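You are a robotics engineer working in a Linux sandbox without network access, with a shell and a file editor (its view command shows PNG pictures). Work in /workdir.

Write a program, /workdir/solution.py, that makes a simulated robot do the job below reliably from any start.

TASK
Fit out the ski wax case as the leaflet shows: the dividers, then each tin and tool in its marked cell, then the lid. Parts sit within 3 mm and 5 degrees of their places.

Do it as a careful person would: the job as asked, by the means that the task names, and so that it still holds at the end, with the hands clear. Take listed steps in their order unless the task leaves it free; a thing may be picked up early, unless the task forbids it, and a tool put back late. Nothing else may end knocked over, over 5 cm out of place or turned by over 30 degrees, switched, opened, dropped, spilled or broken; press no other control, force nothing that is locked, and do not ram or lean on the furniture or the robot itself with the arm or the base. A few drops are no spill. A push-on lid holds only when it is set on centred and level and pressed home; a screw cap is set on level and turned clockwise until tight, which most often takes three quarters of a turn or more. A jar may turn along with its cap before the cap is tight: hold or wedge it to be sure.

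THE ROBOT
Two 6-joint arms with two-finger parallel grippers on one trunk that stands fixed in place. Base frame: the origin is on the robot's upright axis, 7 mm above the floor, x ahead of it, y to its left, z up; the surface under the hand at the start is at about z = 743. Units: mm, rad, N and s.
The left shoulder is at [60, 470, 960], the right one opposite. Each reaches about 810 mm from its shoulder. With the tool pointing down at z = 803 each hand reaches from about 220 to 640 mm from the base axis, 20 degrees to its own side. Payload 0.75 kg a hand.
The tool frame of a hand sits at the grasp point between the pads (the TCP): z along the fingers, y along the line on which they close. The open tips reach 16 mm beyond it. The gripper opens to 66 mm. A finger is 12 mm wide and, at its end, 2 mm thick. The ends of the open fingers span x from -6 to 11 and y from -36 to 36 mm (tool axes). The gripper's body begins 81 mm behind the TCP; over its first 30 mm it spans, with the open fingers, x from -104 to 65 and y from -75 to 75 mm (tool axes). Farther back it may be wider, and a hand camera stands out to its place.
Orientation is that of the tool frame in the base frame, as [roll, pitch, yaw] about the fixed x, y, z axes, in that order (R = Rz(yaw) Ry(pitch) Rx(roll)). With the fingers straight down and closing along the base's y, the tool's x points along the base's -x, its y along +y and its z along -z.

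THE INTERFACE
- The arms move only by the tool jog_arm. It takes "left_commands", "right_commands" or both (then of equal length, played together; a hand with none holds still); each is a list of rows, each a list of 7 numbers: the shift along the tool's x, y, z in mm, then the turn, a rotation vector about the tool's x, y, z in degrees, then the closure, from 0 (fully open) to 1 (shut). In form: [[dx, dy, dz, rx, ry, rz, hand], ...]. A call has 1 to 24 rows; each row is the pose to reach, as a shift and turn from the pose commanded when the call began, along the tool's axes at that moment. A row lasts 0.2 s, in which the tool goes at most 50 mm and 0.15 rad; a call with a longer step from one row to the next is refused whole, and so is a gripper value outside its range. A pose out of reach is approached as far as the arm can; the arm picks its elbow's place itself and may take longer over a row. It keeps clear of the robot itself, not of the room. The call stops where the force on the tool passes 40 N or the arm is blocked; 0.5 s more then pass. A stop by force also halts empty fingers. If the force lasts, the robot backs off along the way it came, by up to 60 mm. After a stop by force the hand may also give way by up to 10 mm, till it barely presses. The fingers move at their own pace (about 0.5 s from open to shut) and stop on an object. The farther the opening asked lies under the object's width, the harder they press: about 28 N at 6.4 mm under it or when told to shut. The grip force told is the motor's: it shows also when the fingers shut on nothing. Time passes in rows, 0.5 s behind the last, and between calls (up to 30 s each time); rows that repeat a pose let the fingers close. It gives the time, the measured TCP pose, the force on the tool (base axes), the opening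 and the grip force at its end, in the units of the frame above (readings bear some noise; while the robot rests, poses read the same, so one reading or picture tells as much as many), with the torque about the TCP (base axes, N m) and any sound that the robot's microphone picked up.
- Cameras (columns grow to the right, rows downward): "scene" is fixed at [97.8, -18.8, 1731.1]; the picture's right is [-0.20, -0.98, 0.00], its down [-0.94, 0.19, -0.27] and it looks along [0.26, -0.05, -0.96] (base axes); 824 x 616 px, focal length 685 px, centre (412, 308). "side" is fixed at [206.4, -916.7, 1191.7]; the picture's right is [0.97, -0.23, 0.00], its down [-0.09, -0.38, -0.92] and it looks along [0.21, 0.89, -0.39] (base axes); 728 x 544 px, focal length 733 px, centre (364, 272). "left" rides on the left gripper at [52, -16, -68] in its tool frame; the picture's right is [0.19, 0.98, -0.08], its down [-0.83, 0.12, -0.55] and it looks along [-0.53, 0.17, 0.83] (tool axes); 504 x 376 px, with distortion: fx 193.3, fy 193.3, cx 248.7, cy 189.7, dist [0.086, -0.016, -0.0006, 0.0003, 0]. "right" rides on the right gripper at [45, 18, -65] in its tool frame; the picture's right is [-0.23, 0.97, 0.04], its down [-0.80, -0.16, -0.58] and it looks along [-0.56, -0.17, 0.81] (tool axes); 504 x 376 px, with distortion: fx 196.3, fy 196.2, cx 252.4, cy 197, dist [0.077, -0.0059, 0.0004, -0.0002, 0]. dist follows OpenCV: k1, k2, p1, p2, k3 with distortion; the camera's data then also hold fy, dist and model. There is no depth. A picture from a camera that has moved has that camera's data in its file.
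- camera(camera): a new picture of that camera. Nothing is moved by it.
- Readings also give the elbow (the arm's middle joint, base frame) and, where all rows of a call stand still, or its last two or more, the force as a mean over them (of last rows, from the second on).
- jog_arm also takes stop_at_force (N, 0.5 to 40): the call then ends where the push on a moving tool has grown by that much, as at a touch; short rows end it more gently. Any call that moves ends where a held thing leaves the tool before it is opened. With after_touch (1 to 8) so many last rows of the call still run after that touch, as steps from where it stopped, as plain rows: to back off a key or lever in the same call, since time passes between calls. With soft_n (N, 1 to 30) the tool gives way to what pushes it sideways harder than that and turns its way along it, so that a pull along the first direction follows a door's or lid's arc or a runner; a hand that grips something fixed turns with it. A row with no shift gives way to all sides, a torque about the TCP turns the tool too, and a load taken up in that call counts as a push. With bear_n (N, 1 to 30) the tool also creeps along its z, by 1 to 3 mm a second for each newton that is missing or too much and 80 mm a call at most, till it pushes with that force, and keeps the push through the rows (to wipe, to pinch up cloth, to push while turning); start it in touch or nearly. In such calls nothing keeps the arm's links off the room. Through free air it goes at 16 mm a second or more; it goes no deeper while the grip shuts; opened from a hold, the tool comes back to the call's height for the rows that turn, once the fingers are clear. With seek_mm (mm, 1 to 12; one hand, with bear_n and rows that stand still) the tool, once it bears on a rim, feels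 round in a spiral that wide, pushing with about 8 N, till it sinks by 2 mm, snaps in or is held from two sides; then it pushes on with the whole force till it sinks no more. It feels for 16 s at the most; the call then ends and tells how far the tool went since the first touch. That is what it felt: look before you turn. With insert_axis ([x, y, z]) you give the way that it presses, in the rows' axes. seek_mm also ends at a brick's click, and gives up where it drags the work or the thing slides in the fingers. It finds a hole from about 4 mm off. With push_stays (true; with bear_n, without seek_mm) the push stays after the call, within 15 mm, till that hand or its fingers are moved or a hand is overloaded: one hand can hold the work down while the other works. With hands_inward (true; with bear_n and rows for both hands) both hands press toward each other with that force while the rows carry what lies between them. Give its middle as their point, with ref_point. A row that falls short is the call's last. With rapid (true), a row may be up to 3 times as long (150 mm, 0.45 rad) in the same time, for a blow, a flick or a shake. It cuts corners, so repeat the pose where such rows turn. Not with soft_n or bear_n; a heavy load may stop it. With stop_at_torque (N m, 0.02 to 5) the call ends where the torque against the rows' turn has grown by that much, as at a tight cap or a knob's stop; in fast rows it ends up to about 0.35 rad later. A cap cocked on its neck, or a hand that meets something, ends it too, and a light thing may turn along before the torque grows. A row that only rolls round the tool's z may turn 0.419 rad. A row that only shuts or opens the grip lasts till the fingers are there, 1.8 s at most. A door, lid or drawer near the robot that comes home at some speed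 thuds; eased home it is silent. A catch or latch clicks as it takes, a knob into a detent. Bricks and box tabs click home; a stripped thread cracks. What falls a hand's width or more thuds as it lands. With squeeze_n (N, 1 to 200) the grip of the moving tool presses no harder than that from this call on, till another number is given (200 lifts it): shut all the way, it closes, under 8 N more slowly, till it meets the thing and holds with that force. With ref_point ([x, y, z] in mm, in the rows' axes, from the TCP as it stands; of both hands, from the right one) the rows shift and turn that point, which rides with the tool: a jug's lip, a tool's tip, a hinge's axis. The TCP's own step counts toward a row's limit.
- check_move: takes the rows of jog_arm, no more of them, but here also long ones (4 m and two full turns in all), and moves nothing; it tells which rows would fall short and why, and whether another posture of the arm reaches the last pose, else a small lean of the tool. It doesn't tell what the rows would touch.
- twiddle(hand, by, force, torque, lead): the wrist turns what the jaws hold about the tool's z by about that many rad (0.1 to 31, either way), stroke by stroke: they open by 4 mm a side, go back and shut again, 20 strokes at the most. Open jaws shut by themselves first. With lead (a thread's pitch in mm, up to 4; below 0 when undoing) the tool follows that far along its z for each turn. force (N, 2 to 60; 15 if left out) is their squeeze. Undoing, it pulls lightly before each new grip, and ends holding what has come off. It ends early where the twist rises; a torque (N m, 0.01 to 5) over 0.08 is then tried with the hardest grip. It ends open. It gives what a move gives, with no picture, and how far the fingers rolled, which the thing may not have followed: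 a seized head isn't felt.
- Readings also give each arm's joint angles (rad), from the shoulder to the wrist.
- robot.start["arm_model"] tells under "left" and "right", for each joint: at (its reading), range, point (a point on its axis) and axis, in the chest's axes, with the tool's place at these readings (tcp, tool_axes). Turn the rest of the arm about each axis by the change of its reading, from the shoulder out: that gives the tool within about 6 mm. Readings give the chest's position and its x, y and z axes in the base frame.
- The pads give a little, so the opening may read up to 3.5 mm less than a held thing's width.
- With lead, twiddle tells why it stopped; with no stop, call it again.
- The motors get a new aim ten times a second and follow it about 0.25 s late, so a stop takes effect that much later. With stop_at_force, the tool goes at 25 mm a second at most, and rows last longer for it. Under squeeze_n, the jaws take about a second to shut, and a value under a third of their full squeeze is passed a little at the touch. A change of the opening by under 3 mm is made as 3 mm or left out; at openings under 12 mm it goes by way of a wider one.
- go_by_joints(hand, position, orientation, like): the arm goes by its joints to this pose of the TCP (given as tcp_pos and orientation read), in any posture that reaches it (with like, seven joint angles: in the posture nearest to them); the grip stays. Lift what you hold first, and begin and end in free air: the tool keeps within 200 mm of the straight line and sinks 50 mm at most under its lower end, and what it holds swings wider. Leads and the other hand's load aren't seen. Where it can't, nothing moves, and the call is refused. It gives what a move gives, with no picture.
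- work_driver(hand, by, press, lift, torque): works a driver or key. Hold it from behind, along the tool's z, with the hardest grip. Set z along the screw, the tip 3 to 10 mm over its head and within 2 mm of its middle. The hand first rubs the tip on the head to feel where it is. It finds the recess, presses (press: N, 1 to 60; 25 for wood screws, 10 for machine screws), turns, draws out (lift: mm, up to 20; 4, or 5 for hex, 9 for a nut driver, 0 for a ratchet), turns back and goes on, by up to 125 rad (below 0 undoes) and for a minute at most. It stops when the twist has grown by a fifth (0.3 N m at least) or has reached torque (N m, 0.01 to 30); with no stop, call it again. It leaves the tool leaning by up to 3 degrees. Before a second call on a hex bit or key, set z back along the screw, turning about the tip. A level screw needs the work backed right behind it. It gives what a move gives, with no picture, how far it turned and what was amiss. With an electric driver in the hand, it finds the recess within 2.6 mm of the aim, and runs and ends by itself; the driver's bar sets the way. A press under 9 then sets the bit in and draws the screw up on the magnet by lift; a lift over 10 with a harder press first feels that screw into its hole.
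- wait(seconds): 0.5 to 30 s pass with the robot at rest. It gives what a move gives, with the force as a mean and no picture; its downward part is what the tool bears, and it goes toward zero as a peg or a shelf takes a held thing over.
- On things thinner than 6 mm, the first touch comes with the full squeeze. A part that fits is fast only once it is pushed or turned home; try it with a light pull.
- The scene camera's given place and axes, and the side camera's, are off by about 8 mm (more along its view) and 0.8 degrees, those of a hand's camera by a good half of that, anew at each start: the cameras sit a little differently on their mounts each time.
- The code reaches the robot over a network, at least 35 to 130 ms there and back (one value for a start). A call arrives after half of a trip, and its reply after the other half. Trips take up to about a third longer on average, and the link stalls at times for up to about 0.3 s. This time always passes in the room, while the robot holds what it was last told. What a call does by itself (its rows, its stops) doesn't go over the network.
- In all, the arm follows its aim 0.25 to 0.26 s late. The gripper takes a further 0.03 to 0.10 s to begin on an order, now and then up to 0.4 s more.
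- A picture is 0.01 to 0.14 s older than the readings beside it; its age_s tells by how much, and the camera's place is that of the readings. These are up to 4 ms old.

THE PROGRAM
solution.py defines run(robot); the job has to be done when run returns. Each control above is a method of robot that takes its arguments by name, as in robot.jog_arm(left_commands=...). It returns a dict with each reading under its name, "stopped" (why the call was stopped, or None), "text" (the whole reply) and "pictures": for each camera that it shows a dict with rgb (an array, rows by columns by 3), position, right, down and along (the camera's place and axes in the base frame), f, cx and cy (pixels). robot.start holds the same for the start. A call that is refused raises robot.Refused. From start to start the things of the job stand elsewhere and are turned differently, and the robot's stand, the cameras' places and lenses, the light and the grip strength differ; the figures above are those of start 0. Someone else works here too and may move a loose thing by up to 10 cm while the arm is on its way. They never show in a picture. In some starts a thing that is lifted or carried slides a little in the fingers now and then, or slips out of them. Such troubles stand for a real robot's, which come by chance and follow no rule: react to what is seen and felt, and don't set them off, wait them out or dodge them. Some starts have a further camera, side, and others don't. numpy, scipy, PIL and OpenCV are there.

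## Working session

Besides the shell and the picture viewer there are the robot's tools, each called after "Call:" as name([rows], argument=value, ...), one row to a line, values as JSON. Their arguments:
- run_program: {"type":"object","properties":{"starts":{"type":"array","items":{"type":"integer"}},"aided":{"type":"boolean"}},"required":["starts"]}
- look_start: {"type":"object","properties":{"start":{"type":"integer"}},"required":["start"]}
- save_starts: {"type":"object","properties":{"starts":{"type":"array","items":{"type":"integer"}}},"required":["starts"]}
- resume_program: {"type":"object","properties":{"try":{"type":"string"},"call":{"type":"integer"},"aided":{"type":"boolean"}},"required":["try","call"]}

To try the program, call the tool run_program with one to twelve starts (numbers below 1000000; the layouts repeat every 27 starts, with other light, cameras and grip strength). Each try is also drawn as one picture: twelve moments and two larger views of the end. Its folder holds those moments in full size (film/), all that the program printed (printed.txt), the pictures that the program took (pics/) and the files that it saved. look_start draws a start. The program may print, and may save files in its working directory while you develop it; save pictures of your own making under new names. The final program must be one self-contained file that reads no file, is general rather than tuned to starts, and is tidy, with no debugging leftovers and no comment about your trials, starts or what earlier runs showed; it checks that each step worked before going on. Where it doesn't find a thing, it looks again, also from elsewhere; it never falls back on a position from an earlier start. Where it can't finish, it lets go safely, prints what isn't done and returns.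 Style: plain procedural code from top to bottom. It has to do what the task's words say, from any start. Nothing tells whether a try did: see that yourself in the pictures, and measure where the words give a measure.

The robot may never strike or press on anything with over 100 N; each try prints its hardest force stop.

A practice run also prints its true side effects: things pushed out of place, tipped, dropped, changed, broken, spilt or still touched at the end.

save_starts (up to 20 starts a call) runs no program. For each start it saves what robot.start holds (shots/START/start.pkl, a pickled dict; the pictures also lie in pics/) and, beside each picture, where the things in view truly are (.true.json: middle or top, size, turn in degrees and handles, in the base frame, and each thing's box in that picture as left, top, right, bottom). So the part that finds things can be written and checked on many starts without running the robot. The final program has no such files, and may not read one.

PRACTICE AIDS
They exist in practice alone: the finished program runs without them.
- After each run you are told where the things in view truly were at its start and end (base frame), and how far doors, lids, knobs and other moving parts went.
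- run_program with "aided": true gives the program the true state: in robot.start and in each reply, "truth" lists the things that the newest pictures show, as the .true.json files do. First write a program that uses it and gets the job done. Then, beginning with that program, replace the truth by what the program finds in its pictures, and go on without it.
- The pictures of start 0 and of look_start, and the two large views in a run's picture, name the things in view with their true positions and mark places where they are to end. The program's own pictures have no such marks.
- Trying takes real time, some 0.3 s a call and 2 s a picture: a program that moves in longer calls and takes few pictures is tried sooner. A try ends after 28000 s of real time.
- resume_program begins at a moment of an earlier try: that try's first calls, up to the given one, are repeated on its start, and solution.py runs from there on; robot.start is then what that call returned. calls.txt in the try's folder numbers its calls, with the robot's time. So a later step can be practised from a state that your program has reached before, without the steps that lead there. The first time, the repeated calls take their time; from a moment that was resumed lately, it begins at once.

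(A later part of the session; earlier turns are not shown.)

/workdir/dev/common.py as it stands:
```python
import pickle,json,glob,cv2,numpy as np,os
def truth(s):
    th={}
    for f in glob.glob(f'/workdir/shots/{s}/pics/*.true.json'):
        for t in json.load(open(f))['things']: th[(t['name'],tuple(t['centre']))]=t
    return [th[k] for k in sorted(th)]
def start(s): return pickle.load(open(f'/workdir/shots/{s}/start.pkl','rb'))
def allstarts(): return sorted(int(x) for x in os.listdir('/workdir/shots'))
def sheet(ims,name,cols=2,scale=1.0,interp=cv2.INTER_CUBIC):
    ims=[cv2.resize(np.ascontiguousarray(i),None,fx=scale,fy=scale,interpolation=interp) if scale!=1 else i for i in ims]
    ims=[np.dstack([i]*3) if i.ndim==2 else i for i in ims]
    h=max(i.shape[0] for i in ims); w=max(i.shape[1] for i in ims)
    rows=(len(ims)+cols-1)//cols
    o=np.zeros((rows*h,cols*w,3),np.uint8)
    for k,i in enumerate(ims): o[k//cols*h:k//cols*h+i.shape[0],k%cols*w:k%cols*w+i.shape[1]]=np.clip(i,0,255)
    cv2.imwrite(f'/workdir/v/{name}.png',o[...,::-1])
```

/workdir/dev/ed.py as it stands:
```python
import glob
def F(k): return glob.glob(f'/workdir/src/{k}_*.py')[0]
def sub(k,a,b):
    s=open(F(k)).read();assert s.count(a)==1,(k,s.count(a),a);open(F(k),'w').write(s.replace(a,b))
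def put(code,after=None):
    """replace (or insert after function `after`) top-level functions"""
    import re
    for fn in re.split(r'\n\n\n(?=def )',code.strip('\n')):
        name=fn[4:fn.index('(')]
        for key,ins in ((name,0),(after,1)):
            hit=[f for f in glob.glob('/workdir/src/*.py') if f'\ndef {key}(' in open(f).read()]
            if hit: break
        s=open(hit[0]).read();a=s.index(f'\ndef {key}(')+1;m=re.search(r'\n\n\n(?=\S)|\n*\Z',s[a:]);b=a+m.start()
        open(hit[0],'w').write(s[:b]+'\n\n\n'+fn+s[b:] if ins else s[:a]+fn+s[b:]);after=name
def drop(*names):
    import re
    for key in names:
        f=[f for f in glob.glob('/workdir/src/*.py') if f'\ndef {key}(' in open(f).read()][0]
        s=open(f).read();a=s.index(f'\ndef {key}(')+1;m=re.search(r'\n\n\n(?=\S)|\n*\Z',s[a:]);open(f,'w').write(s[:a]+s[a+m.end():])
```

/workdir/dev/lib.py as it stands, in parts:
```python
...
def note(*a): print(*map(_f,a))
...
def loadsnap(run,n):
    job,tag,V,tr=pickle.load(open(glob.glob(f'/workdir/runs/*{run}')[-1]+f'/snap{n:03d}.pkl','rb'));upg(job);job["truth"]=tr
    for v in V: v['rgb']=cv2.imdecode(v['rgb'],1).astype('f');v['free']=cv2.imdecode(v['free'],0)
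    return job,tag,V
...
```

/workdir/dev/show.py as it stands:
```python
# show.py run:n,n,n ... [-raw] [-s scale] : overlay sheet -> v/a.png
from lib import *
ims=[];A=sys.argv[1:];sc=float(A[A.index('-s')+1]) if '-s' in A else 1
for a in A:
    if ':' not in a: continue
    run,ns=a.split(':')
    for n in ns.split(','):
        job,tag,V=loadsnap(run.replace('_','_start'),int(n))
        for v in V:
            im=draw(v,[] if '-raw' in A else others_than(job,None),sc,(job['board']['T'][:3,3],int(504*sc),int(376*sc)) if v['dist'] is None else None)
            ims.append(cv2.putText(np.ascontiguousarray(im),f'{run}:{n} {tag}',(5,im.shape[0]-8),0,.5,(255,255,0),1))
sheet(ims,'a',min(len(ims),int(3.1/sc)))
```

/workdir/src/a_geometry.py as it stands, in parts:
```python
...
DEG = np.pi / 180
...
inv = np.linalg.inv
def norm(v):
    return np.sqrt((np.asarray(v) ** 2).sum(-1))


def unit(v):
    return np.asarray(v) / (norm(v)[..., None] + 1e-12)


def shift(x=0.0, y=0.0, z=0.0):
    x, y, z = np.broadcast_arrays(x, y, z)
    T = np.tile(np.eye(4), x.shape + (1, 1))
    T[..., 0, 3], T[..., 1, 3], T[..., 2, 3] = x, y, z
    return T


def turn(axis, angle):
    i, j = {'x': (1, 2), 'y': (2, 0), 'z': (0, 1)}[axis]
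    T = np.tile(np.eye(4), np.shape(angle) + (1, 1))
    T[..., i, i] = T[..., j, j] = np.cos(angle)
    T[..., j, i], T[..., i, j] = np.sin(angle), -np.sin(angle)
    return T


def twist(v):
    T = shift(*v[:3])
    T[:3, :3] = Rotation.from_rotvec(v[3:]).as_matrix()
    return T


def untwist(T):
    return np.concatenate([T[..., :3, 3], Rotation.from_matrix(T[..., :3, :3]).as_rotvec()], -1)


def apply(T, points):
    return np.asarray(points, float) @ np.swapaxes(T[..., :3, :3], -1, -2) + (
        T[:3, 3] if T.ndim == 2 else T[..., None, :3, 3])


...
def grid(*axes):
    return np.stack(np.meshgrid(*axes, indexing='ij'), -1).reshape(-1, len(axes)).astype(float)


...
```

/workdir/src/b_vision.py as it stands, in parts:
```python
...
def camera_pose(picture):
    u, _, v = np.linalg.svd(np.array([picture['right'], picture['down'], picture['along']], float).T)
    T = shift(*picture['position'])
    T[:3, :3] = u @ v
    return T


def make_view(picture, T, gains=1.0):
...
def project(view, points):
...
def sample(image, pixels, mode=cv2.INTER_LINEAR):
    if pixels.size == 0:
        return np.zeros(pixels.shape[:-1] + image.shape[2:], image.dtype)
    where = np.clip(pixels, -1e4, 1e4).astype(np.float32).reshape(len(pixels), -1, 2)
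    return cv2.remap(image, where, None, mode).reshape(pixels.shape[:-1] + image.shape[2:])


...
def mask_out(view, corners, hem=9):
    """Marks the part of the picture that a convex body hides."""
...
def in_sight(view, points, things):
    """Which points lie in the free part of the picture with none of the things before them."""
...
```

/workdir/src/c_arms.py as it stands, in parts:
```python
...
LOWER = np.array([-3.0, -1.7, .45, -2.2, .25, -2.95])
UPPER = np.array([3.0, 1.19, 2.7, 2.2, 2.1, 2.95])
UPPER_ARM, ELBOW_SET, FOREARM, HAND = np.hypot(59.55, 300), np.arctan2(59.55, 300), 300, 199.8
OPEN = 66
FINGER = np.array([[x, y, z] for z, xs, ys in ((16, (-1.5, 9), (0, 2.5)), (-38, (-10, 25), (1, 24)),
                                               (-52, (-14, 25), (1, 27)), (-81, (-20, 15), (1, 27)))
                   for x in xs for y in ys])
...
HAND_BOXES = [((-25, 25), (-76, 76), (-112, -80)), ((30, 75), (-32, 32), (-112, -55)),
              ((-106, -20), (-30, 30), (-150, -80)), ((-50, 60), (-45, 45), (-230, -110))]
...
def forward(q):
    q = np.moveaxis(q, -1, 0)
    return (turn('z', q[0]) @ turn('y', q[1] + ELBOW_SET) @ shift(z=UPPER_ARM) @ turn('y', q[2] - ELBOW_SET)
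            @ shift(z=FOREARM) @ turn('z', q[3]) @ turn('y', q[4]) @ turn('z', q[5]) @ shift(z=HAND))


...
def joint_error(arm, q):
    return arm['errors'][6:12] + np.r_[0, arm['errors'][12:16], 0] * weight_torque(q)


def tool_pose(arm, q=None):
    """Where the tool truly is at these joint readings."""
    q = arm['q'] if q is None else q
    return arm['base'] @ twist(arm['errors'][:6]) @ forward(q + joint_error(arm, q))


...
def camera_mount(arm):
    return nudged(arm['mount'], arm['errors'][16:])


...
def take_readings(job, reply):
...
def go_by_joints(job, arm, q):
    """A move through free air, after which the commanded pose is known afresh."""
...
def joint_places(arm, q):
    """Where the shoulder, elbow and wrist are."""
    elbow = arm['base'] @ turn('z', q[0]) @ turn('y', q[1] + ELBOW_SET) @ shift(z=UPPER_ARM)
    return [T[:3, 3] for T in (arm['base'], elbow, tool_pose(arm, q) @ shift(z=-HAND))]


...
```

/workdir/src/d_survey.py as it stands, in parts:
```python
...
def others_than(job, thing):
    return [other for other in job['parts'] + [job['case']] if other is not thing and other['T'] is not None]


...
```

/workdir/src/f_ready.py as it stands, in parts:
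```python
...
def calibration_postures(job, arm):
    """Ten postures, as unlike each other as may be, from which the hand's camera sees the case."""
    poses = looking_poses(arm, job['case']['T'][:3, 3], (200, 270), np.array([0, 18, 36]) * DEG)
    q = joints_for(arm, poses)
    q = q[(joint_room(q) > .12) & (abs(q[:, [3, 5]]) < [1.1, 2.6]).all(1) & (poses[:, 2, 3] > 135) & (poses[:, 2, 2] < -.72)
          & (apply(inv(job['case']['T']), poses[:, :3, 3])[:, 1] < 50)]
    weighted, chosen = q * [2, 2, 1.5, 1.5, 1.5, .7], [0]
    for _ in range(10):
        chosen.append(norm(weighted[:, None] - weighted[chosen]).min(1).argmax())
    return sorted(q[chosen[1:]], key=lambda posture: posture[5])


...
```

View /workdir/v/a.png

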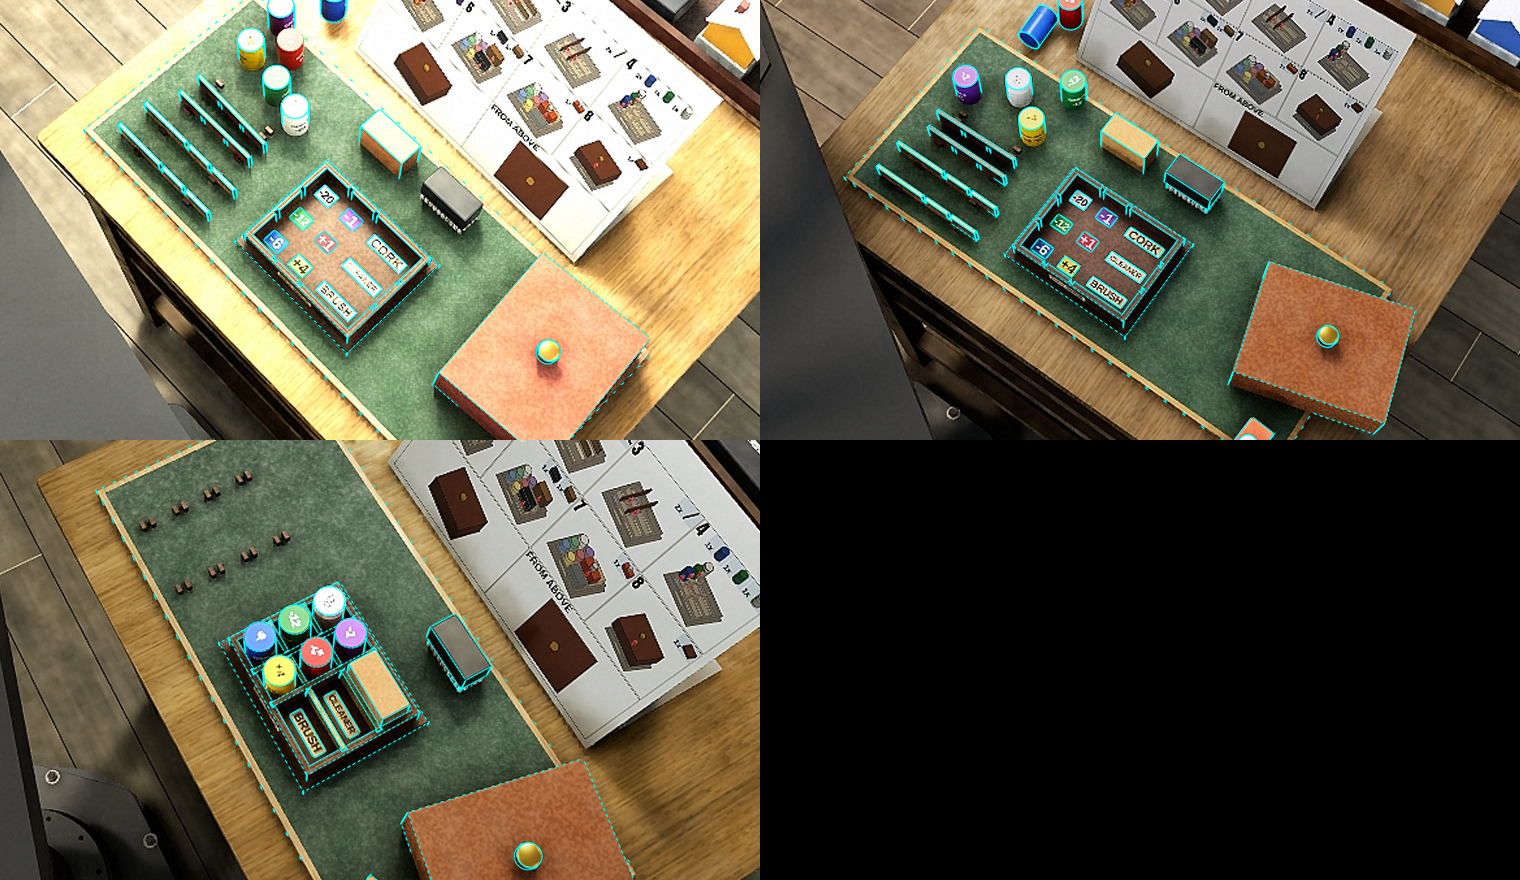

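```bash
cd /workdir/dev && awk '/^#59/{p=1} /^#64/{p=0} p' ../runs/012_start21/log.txt | cut -c1-120; cat > t.py <<'E'
from lib import *
for n in (60,63,66):
    job,tag,V=loadsnap('012_start21',n);a=job['worker'];T=tool_pose(a)
    print(a['q'],T[:3,3],T[:3,2],T[:3,0],joint_places(a,a['q']), (a['shoulder']@forward(a['q']))[:3,3])
job,tag,V=loadsnap('012_start5',29);a=job['worker'];T=tool_pose(a)
print(a['q'],T[:3,3],T[:3,2],T[:3,0],joint_places(a,a['q']), (a['shoulder']@forward(a['q']))[:3,3])
E
python t.py; sed -n '322,326p' ../runs/012_start21/calls.txt | cut -c1-300; grep -h -B4 -A1 -E "^#.*(pick|last).*False" ../runs/012_start{3,14,17,20}/log.txt | cut -c1-130
```

```text
#59 c317 t524 pick blue tin True
   move 2 [-0.8 0.5 -0.8] [-0.2 0.0 0.1]
  refine blue tin 0.96 1.00 1.00 [-0.1 -0.1 -0.9] -3.02
#60 c319 t526 last look True
   move 1.50 [0.5 -0.7 34.9] [-2.3 0.4 -0.4]
   move 1.50 [1.7 -5.9 35.7] [-2.7 0.1 -0.4]
   move 1.50 [0.3 -11.1 36.1] [-3.4 -0.0 -1.0]
   move 1.50 [1.1 -11.1 38.1] [-3.4 -0.3 -1.3]
   move 1.50 [1.4 -10.2 38.9] [-3.1 -0.5 -1.2]
   move 1.50 [0.3 -11.9 37.7] [-3.6 -0.0 -1.3]
   move None [-2.9 -5.0 36.9] [-2.8 0.6 -1.0]
find_case 0.75 [0.2 0.2 0.0 0.0 0.0 0.0]
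#61 c330 t550 survey (0.81 0.87 0.75 0.96 0.72 0.75 0.74 0.78)
PLAN (blue tin left 5.26 1 43.67 52.50 [0.0 0.0 10.3])
  refine blue tin 0.99 1.00 1.00 [-0.0 -0.4 0.7] -2.29
#62 c335 t560 pick blue tin True
   move 2 [-1.5 -1.1 4.6] [0.3 0.4 -0.2]
   move 2 [-1.8 -0.8 4.1] [0.3 0.4 -0.3]
   move 2 [-1.9 -0.8 4.1] [0.3 0.4 -0.3]
   move 2 [-1.9 -0.8 4.1] [0.3 0.4 -0.3]
   move 2 [-1.9 -0.8 4.1] [0.3 0.4 -0.3]
   move 2 [-1.9 -0.8 4.1] [0.3 0.4 -0.3]
  refine blue tin 0.99 1.00 1.00 [-0.0 0.1 -0.2] -2.55
#63 c342 t565 last look True
   move 1.50 [-1.9 -1.0 39.2] [1.9 0.4 -0.4]
   move 1.50 [-1.6 4.2 38.1] [2.7 0.8 0.4]
   move 1.50 [-1.9 6.8 38.4] [3.0 0.8 0.3]
   move 1.50 [-2.1 7.7 37.4] [3.0 0.9 0.6]
   move 1.50 [0.3 5.5 39.1] [2.7 0.6 0.6]
   move 1.50 [1.1 5.2 39.4] [2.5 0.6 0.8]
   move None [5.1 -4.7 41.3] [1.6 0.4 0.8]
find_case 0.75 [0.2 0.2 0.0 0.0 0.0 0.0]
[-1.065  0.302  2.264  1.077  0.674  1.177] [315.652 221.438  56.037] [ 0.583  0.074 -0.809] [ 0.812 -0.058  0.58 ] [array([ 60.1  , 470.1  , 204.604]), array([130.883, 342.323, 473.322]), array([199.178, 206.667, 217.702])] [323.3 221.5 814. ]
[-1.011  0.228  2.39   1.414  0.483  0.774] [314.322 220.98   59.771] [ 0.59  -0.114 -0.8  ] [0.808 0.075 0.585] [array([ 60.1  , 470.1  , 204.604]), array([127.024, 363.395, 483.318]), array([196.487, 243.684, 219.52 ])] [324.7 220.8 818.4]
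[-1.118  0.341  2.315  1.378  0.766 -2.313] [321.931 222.201  59.14 ] [ 0.716  0.055 -0.696] [-0.698  0.048 -0.715] [array([ 60.1  , 470.1  , 204.604]), array([128.49 , 329.525, 467.488]), array([178.828, 211.233, 198.141])] [331.1 223.7 817.8]
[-1.189  1.101  0.752  0.529  1.053  1.86 ] [370.948 -84.426  30.885] [ 0.498 -0.098 -0.861] [ 0.847 -0.158  0.508] [array([ 60.   , 470.1  , 204.888]), array([169.641, 196.777, 287.47 ]), array([271.352, -64.831, 202.98 ])] [378.  -87.3 787.3]
322 532.2 s jog_arm
323 534.9 s jog_arm
324 537.5 s jog_arm
325 540.3 s jog_arm
326 541.7 s jog_arm
  refine yellow tin 0.16 0.00 0.24 [0.2 0.1 -0.5] -0.64
#20 c137 t253 pick short divider True
   move 2 [-0.4 -0.2 -1.3] [0.0 0.4 0.2]
  refine short divider 0.41 1.00 0.42 [0.5 -0.4 0.7] -0.93
#21 c139 t255 last look False
   move None [-1.0 -1.1 -0.6] [0.0 0.1 -0.3]
--
  refine short divider 0.80 1.00 0.92 [-0.2 2.0 -1.6] -3.39
#32 c187 t334 pick short divider True
   move 2 [0.7 -0.3 -0.6] [-0.4 -0.2 0.2]
  refine short divider 0.36 1.00 0.46 [-0.2 -0.3 0.8] -2.61
#33 c189 t336 last look False
   move None [0.3 -0.9 0.7] [-0.5 -0.2 -0.1]
--
  refine short divider 0.63 1.00 0.99 [-1.2 2.5 -0.9] -1.09
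#20 c135 t240 pick short divider True
   move 2 [-0.8 0.1 -0.2] [-0.1 0.4 0.0]
  refine short divider 0.39 1.00 0.84 [0.0 0.0 0.1] -1.16
#21 c137 t242 last look False
   move None [-0.4 -1.2 0.1] [-0.2 -0.1 -0.2]
--
#73 c367 t569 survey (0.90 0.76 0.61 0.65 0.82 0.66)
PLAN (red tin left 2.41 1 44.18 7.50 [0.0 0.0 10.6])
  refine red tin 0.08 0.00 1.00 [0.3 0.7 -0.4] -0.00
  refine cork 0.76 1.00 0.15 [-0.3 0.4 1.6] 0.35
#74 c371 t577 pick red tin False
   move None [0.5 0.8 0.1] [0.1 0.0 0.3]
--
#59 c316 t507 survey (0.75 0.68 0.86 0.85 0.88 0.50 0.76 0.60)
PLAN (blue tin left 2.39 1 45.56 30.00 [0.0 0.0 11.7])
  refine blue tin 0.15 0.08 1.00 [-0.6 -2.1 1.0] -1.86
  refine purple tin 0.86 0.93 1.00 [3.4 0.7 -2.1] -10.33
#60 c320 t515 pick blue tin False
   move None [-0.4 -0.4 1.8] [-0.2 0.0 0.0]
```

```bash
cd /workdir/dev && cat > t.py <<'E'
from lib import *
ims=[]
for s in (0,1,2,3,5,21):
    d=start(s)
    for c in ('scene','side'):
        if c not in d['pictures']: continue
        p=d['pictures'][c];v=make_view(p,camera_pose(p));im=(255*(v['rgb']/255)**.7).astype('u1')
        for (x,z),col in (((200,860),(255,0,0)),((170,860),(0,255,0)),((200,800),(0,255,255))):
            P=np.array([[x,y,z] for y in range(-600,601,40)],float)
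            for q in project(v,P): cv2.circle(im,q.astype(int),2,col,-1)
        ims.append(im)
sheet(ims[:6],'a',3,.62,cv2.INTER_AREA)
d=start(0)
def plane(c,a,b):
    p=d['pictures'][c];T=camera_pose(p);r=[T[:3,:3]@[(u-p['cx'])/p['f'],(w-p['cy'])/p['f'],1] for u,w in (a,b)]
    for z in (800,830,860,890): print(c,z,[(T[:3,3]+k*(z-T[2,3])/k[2])[:2] for k in r])
plane('scene',(0,520),(824,350));plane('side',(170,155),(180,544))
E
python t.py
```

```text
scene 800 [array([180.97 , 510.432]), array([ 179.934, -619.296])]
scene 830 [array([178.29, 493.38]), array([ 177.288, -599.948])]
scene 860 [array([175.61 , 476.329]), array([ 174.641, -580.6  ])]
scene 890 [array([172.931, 459.277]), array([ 171.995, -561.252])]
side 800 [array([160.428, 688.174]), array([ 172.027, -485.635])]
side 830 [array([163.949, 565.258]), array([ 174.66 , -518.649])]
side 860 [array([167.47 , 442.342]), array([ 177.292, -551.664])]
side 890 [array([170.991, 319.426]), array([ 179.925, -584.679])]
```

View /workdir/v/a.png

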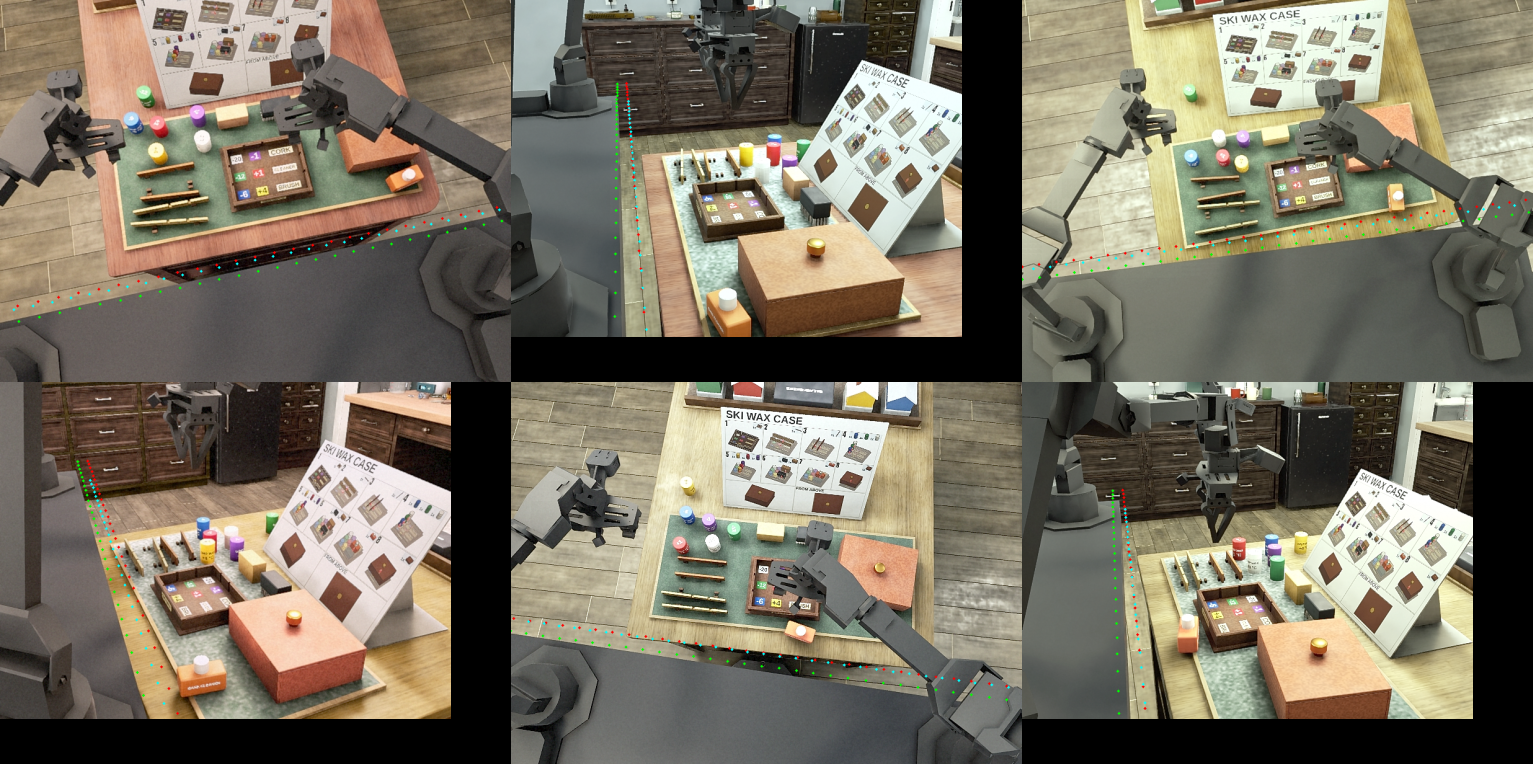

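```bash
cd /workdir/dev; python show.py 012_21:56,57,59,72 -raw
```

```text
(no output)
```

View /workdir/v/a.png

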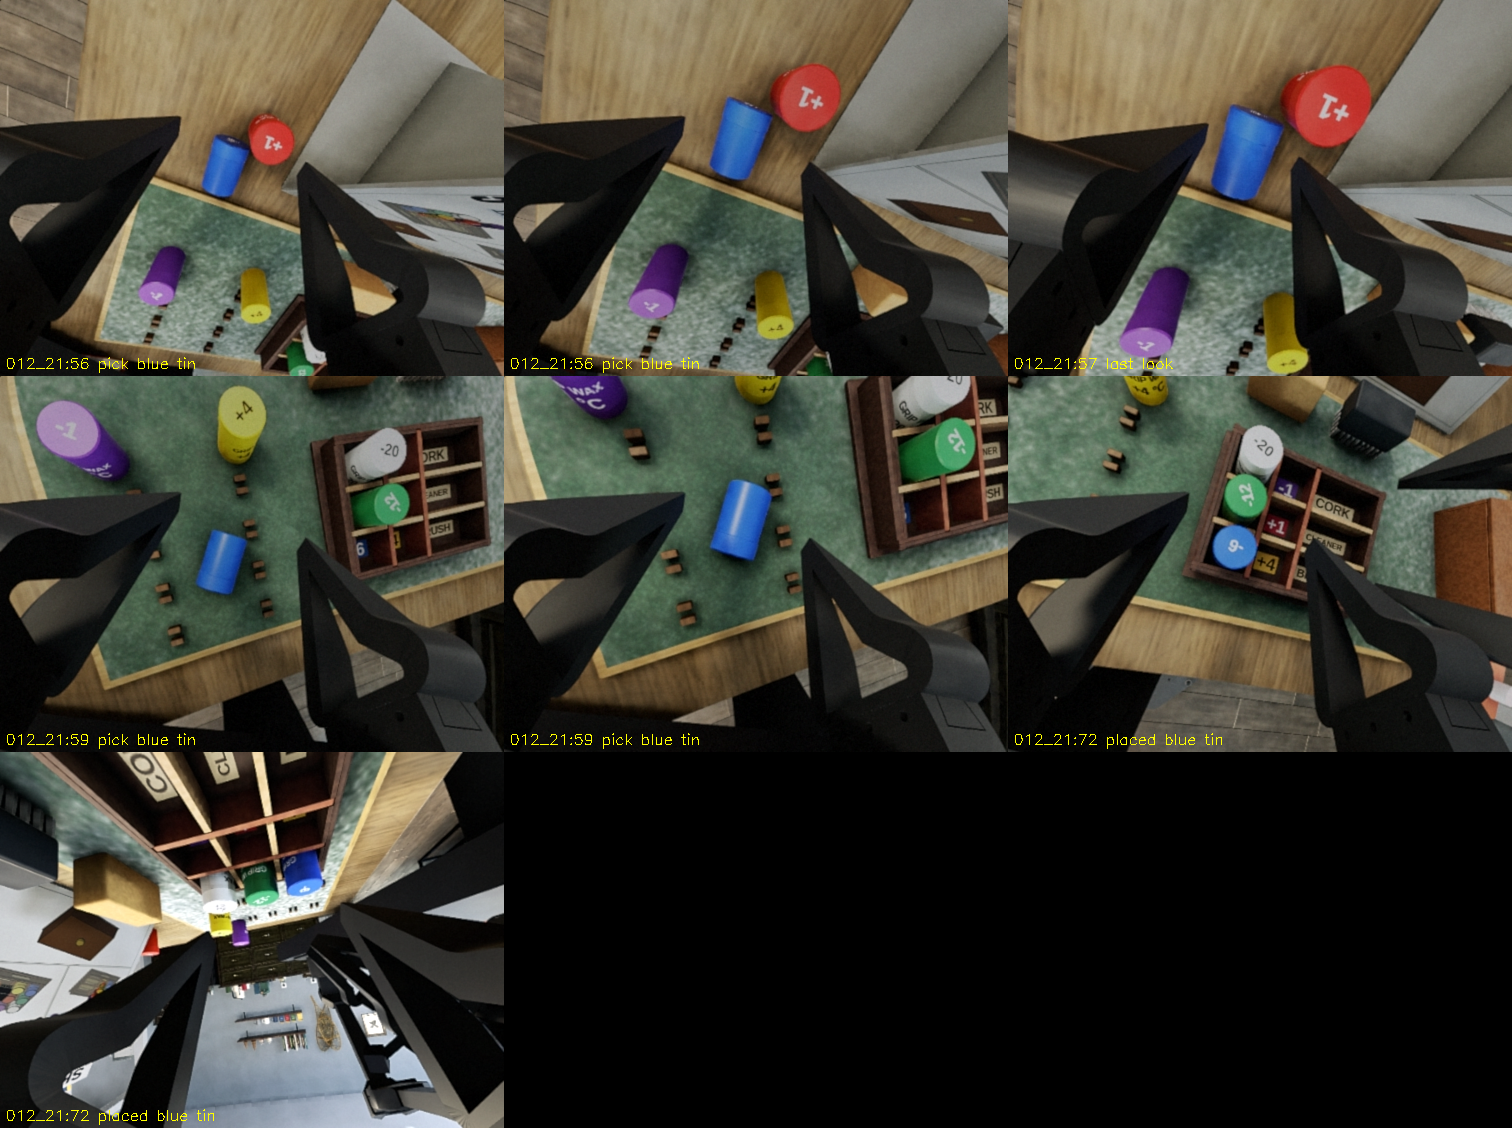

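```bash
cd /workdir/dev && cat > t.py <<'E'
from lib import *
def contrast(view,pts):
    rgb=sample(cv2.GaussianBlur(view['rgb'],(0,0),.6),project(view,pts))
    lo,hi=np.percentile(rgb,[5,95],axis=0)
    return (hi-lo).max()/(hi.max()+20)
R={}
for d in sorted(glob.glob('../runs/012_start*')):
    run=d.split('/')[-1]
    for l in open(d+'/log.txt'):
        w=l.split()
        if l[0]=='#' and w[3] in('pick','placed') and 'tin' in l and 'True' in l:
            job,tag,V=loadsnap(run,int(w[0][1:]));th=[p for p in job['parts'] if p['colour']==w[4]][0]
            g=grid(*[np.linspace(-8,8,11)]*2,[th['shape']['half'][2]+.3]);P=apply(th['T'],g)
            for v in V:
                f=unit(v['T'][:3,3]-P.mean(0))@th['T'][:3,2]
                if f>.3 and in_sight(v,P,others_than(job,th)).all():
                    a=np.arange(0,6.28,.1);ring=apply(th['T'],np.c_[15*np.cos(a),15*np.sin(a),0*a+g[0,2]])
                    R.setdefault(w[4],[]).append((contrast(v,P),contrast(v,ring),f))
for k,r in R.items():
    r=np.array(r);print(k,len(r),np.sort(r[:,0])[:8],np.median(r[:,0]),'ring',np.percentile(r[:,1],[25,50,75]))
E
python t.py
```

```text
white 32 [0.032 0.047 0.051 0.075 0.078 0.112 0.152 0.164] 0.32844070308483275 ring [0.011 0.037 0.098]
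green 29 [0.131 0.183 0.186 0.202 0.223 0.232 0.297 0.317] 0.4006631685931939 ring [0.141 0.187 0.217]
blue 27 [0.2   0.252 0.273 0.277 0.301 0.303 0.326 0.337] 0.44330493332189475 ring [0.134 0.176 0.224]
purple 30 [0.044 0.052 0.078 0.099 0.224 0.285 0.289 0.298] 0.3646397841810979 ring [0.077 0.13  0.177]
red 24 [0.243 0.266 0.3   0.376 0.379 0.392 0.432 0.485] 0.5122288440965834 ring [0.066 0.084 0.113]
yellow 32 [0.145 0.167 0.192 0.225 0.261 0.276 0.296 0.302] 0.3505606286527907 ring [0.086 0.158 0.184]
```

```bash
cd /workdir && cp -r src src_v2 && cd dev && cat > t.py <<'E'
from ed import *
# ---- arms
put('''
def backward(T, least_bend=0.0):
    """The joint angles for a tool pose; with least_bend, those of the nearest pose that keeps the elbow so bent."""
    x, y, z = np.moveaxis(T[..., :3, 3] - HAND * T[..., :3, 2], -1, 0)
    bend = np.arccos(np.clip((x * x + y * y + z * z - UPPER_ARM ** 2 - FOREARM ** 2) / (2 * UPPER_ARM * FOREARM), -1, 1))
    able = np.maximum(bend, least_bend)
    lean = np.arctan2(np.hypot(x, y), z) - np.arctan2(FOREARM * np.sin(able), UPPER_ARM + FOREARM * np.cos(able))
    W = turn('y', -lean - able) @ turn('z', -np.arctan2(y, x)) @ T
    return np.stack([np.arctan2(y, x), lean - ELBOW_SET, bend + ELBOW_SET, np.arctan2(W[..., 1, 2], W[..., 0, 2]),
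                     np.arccos(np.clip(W[..., 2, 2], -1, 1)), np.arctan2(W[..., 2, 1], -W[..., 2, 0])], -1)


def joints_for(arm, T):
    q = backward(inv(arm['base'] @ twist(arm['errors'][:6])) @ T, LOWER[2] - ELBOW_SET - .03)
    return q - joint_error(arm, q - joint_error(arm, q))


def send(job, arm, commands):
    """Plays joint commands as rows. False if the robot refused or stopped them."""
    rows = [arm['command']]
    for q in commands:
        step = untwist(inv(forward(rows[-1])) @ forward(q))
        rows += list(np.linspace(rows[-1], q, int(max(norm(step[:3]) / 45, norm(step[3:]) / .135)) + 2)[1:])
    arm['parked'] = False
    for k in range(1, len(rows), 24):
        steps = untwist(inv(forward(arm['command'])) @ forward(np.array(rows[k:k + 24]))) / np.repeat([1, DEG], 3)
        steps = np.c_[steps, np.full(len(steps), np.clip(1 - arm['opening'] / OPEN, 0, 1))]
        try:
            stopped = take_readings(job, job['robot'].jog_arm(**{arm['name'] + '_commands': steps.tolist()}))
        except job['robot'].Refused:
            note('REFUSED jog_arm')  #DBG
            return False
        if stopped:
            arm['command'] = arm['q']
            go_by_joints(job, arm, np.clip(joints_for(arm, shift(z=15) @ tool_pose(arm)), LOWER, UPPER))
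            return False
        arm['command'] = rows[k:k + 24][-1]
    return True


def mask_arm(view, arm):
    T = tool_pose(arm)
    joints = [grid(*[(-45, 45)] * 3) + place for place in joint_places(arm, arm['q'])]
    bodies = [apply(T, grid(*span)) for span in HAND_BOXES] + [np.vstack(joints[:2]), np.vstack(joints[1:])]
    bodies += [apply(T, (FINGER + Y * arm['width'] / 2) * [1, side, 1]) for side in (-1, 1)]
    if arm['held'] and arm['parked']:
        bodies.append(apply(arm['held']['T'], arm['held']['shape']['corners']))
    for corners in bodies:
        if apply(inv(view['T']), corners)[:, 2].min() > 10:
            mask_out(view, corners)


def looking_poses(arm, target, distances, slants, ahead):
    """Tool poses from which the hand's camera sees the target at that angle ahead of the fingers' direction."""
    side, slant, distance, roll = grid(np.arange(0, 360, 30) * DEG, slants, distances, np.arange(0, 360, 30) * DEG).T
    return (shift(*target) @ turn('z', side) @ turn('y', slant) @ shift(z=distance) @ turn('z', roll)
            @ turn('y', np.pi + ahead) @ shift(*-camera_mount(arm)[:3, 3]))
''')
sub('f',"np.array([0, 18, 36]) * DEG)","np.array([0, 18, 36]) * DEG, 12 * DEG)")
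E
python t.py; cat > t2.py <<'E'
from lib import *
job,tag,V=loadsnap('012_start5',29)
for a in job['arms']:
  for ah in (4,12,20):
    P=looking_poses(a,[0,0,0],[200],[0],ah*DEG)[0];v=dict(V[0],T=P@camera_mount(a));print(ah,project(v,np.zeros(3)))
E
python t2.py
```

```text
4 [261.98   91.298]
12 [256.149 121.687]
20 [251.042 148.085]
4 [244.245  77.215]
12 [252.177 109.513]
20 [258.978 136.932]
```

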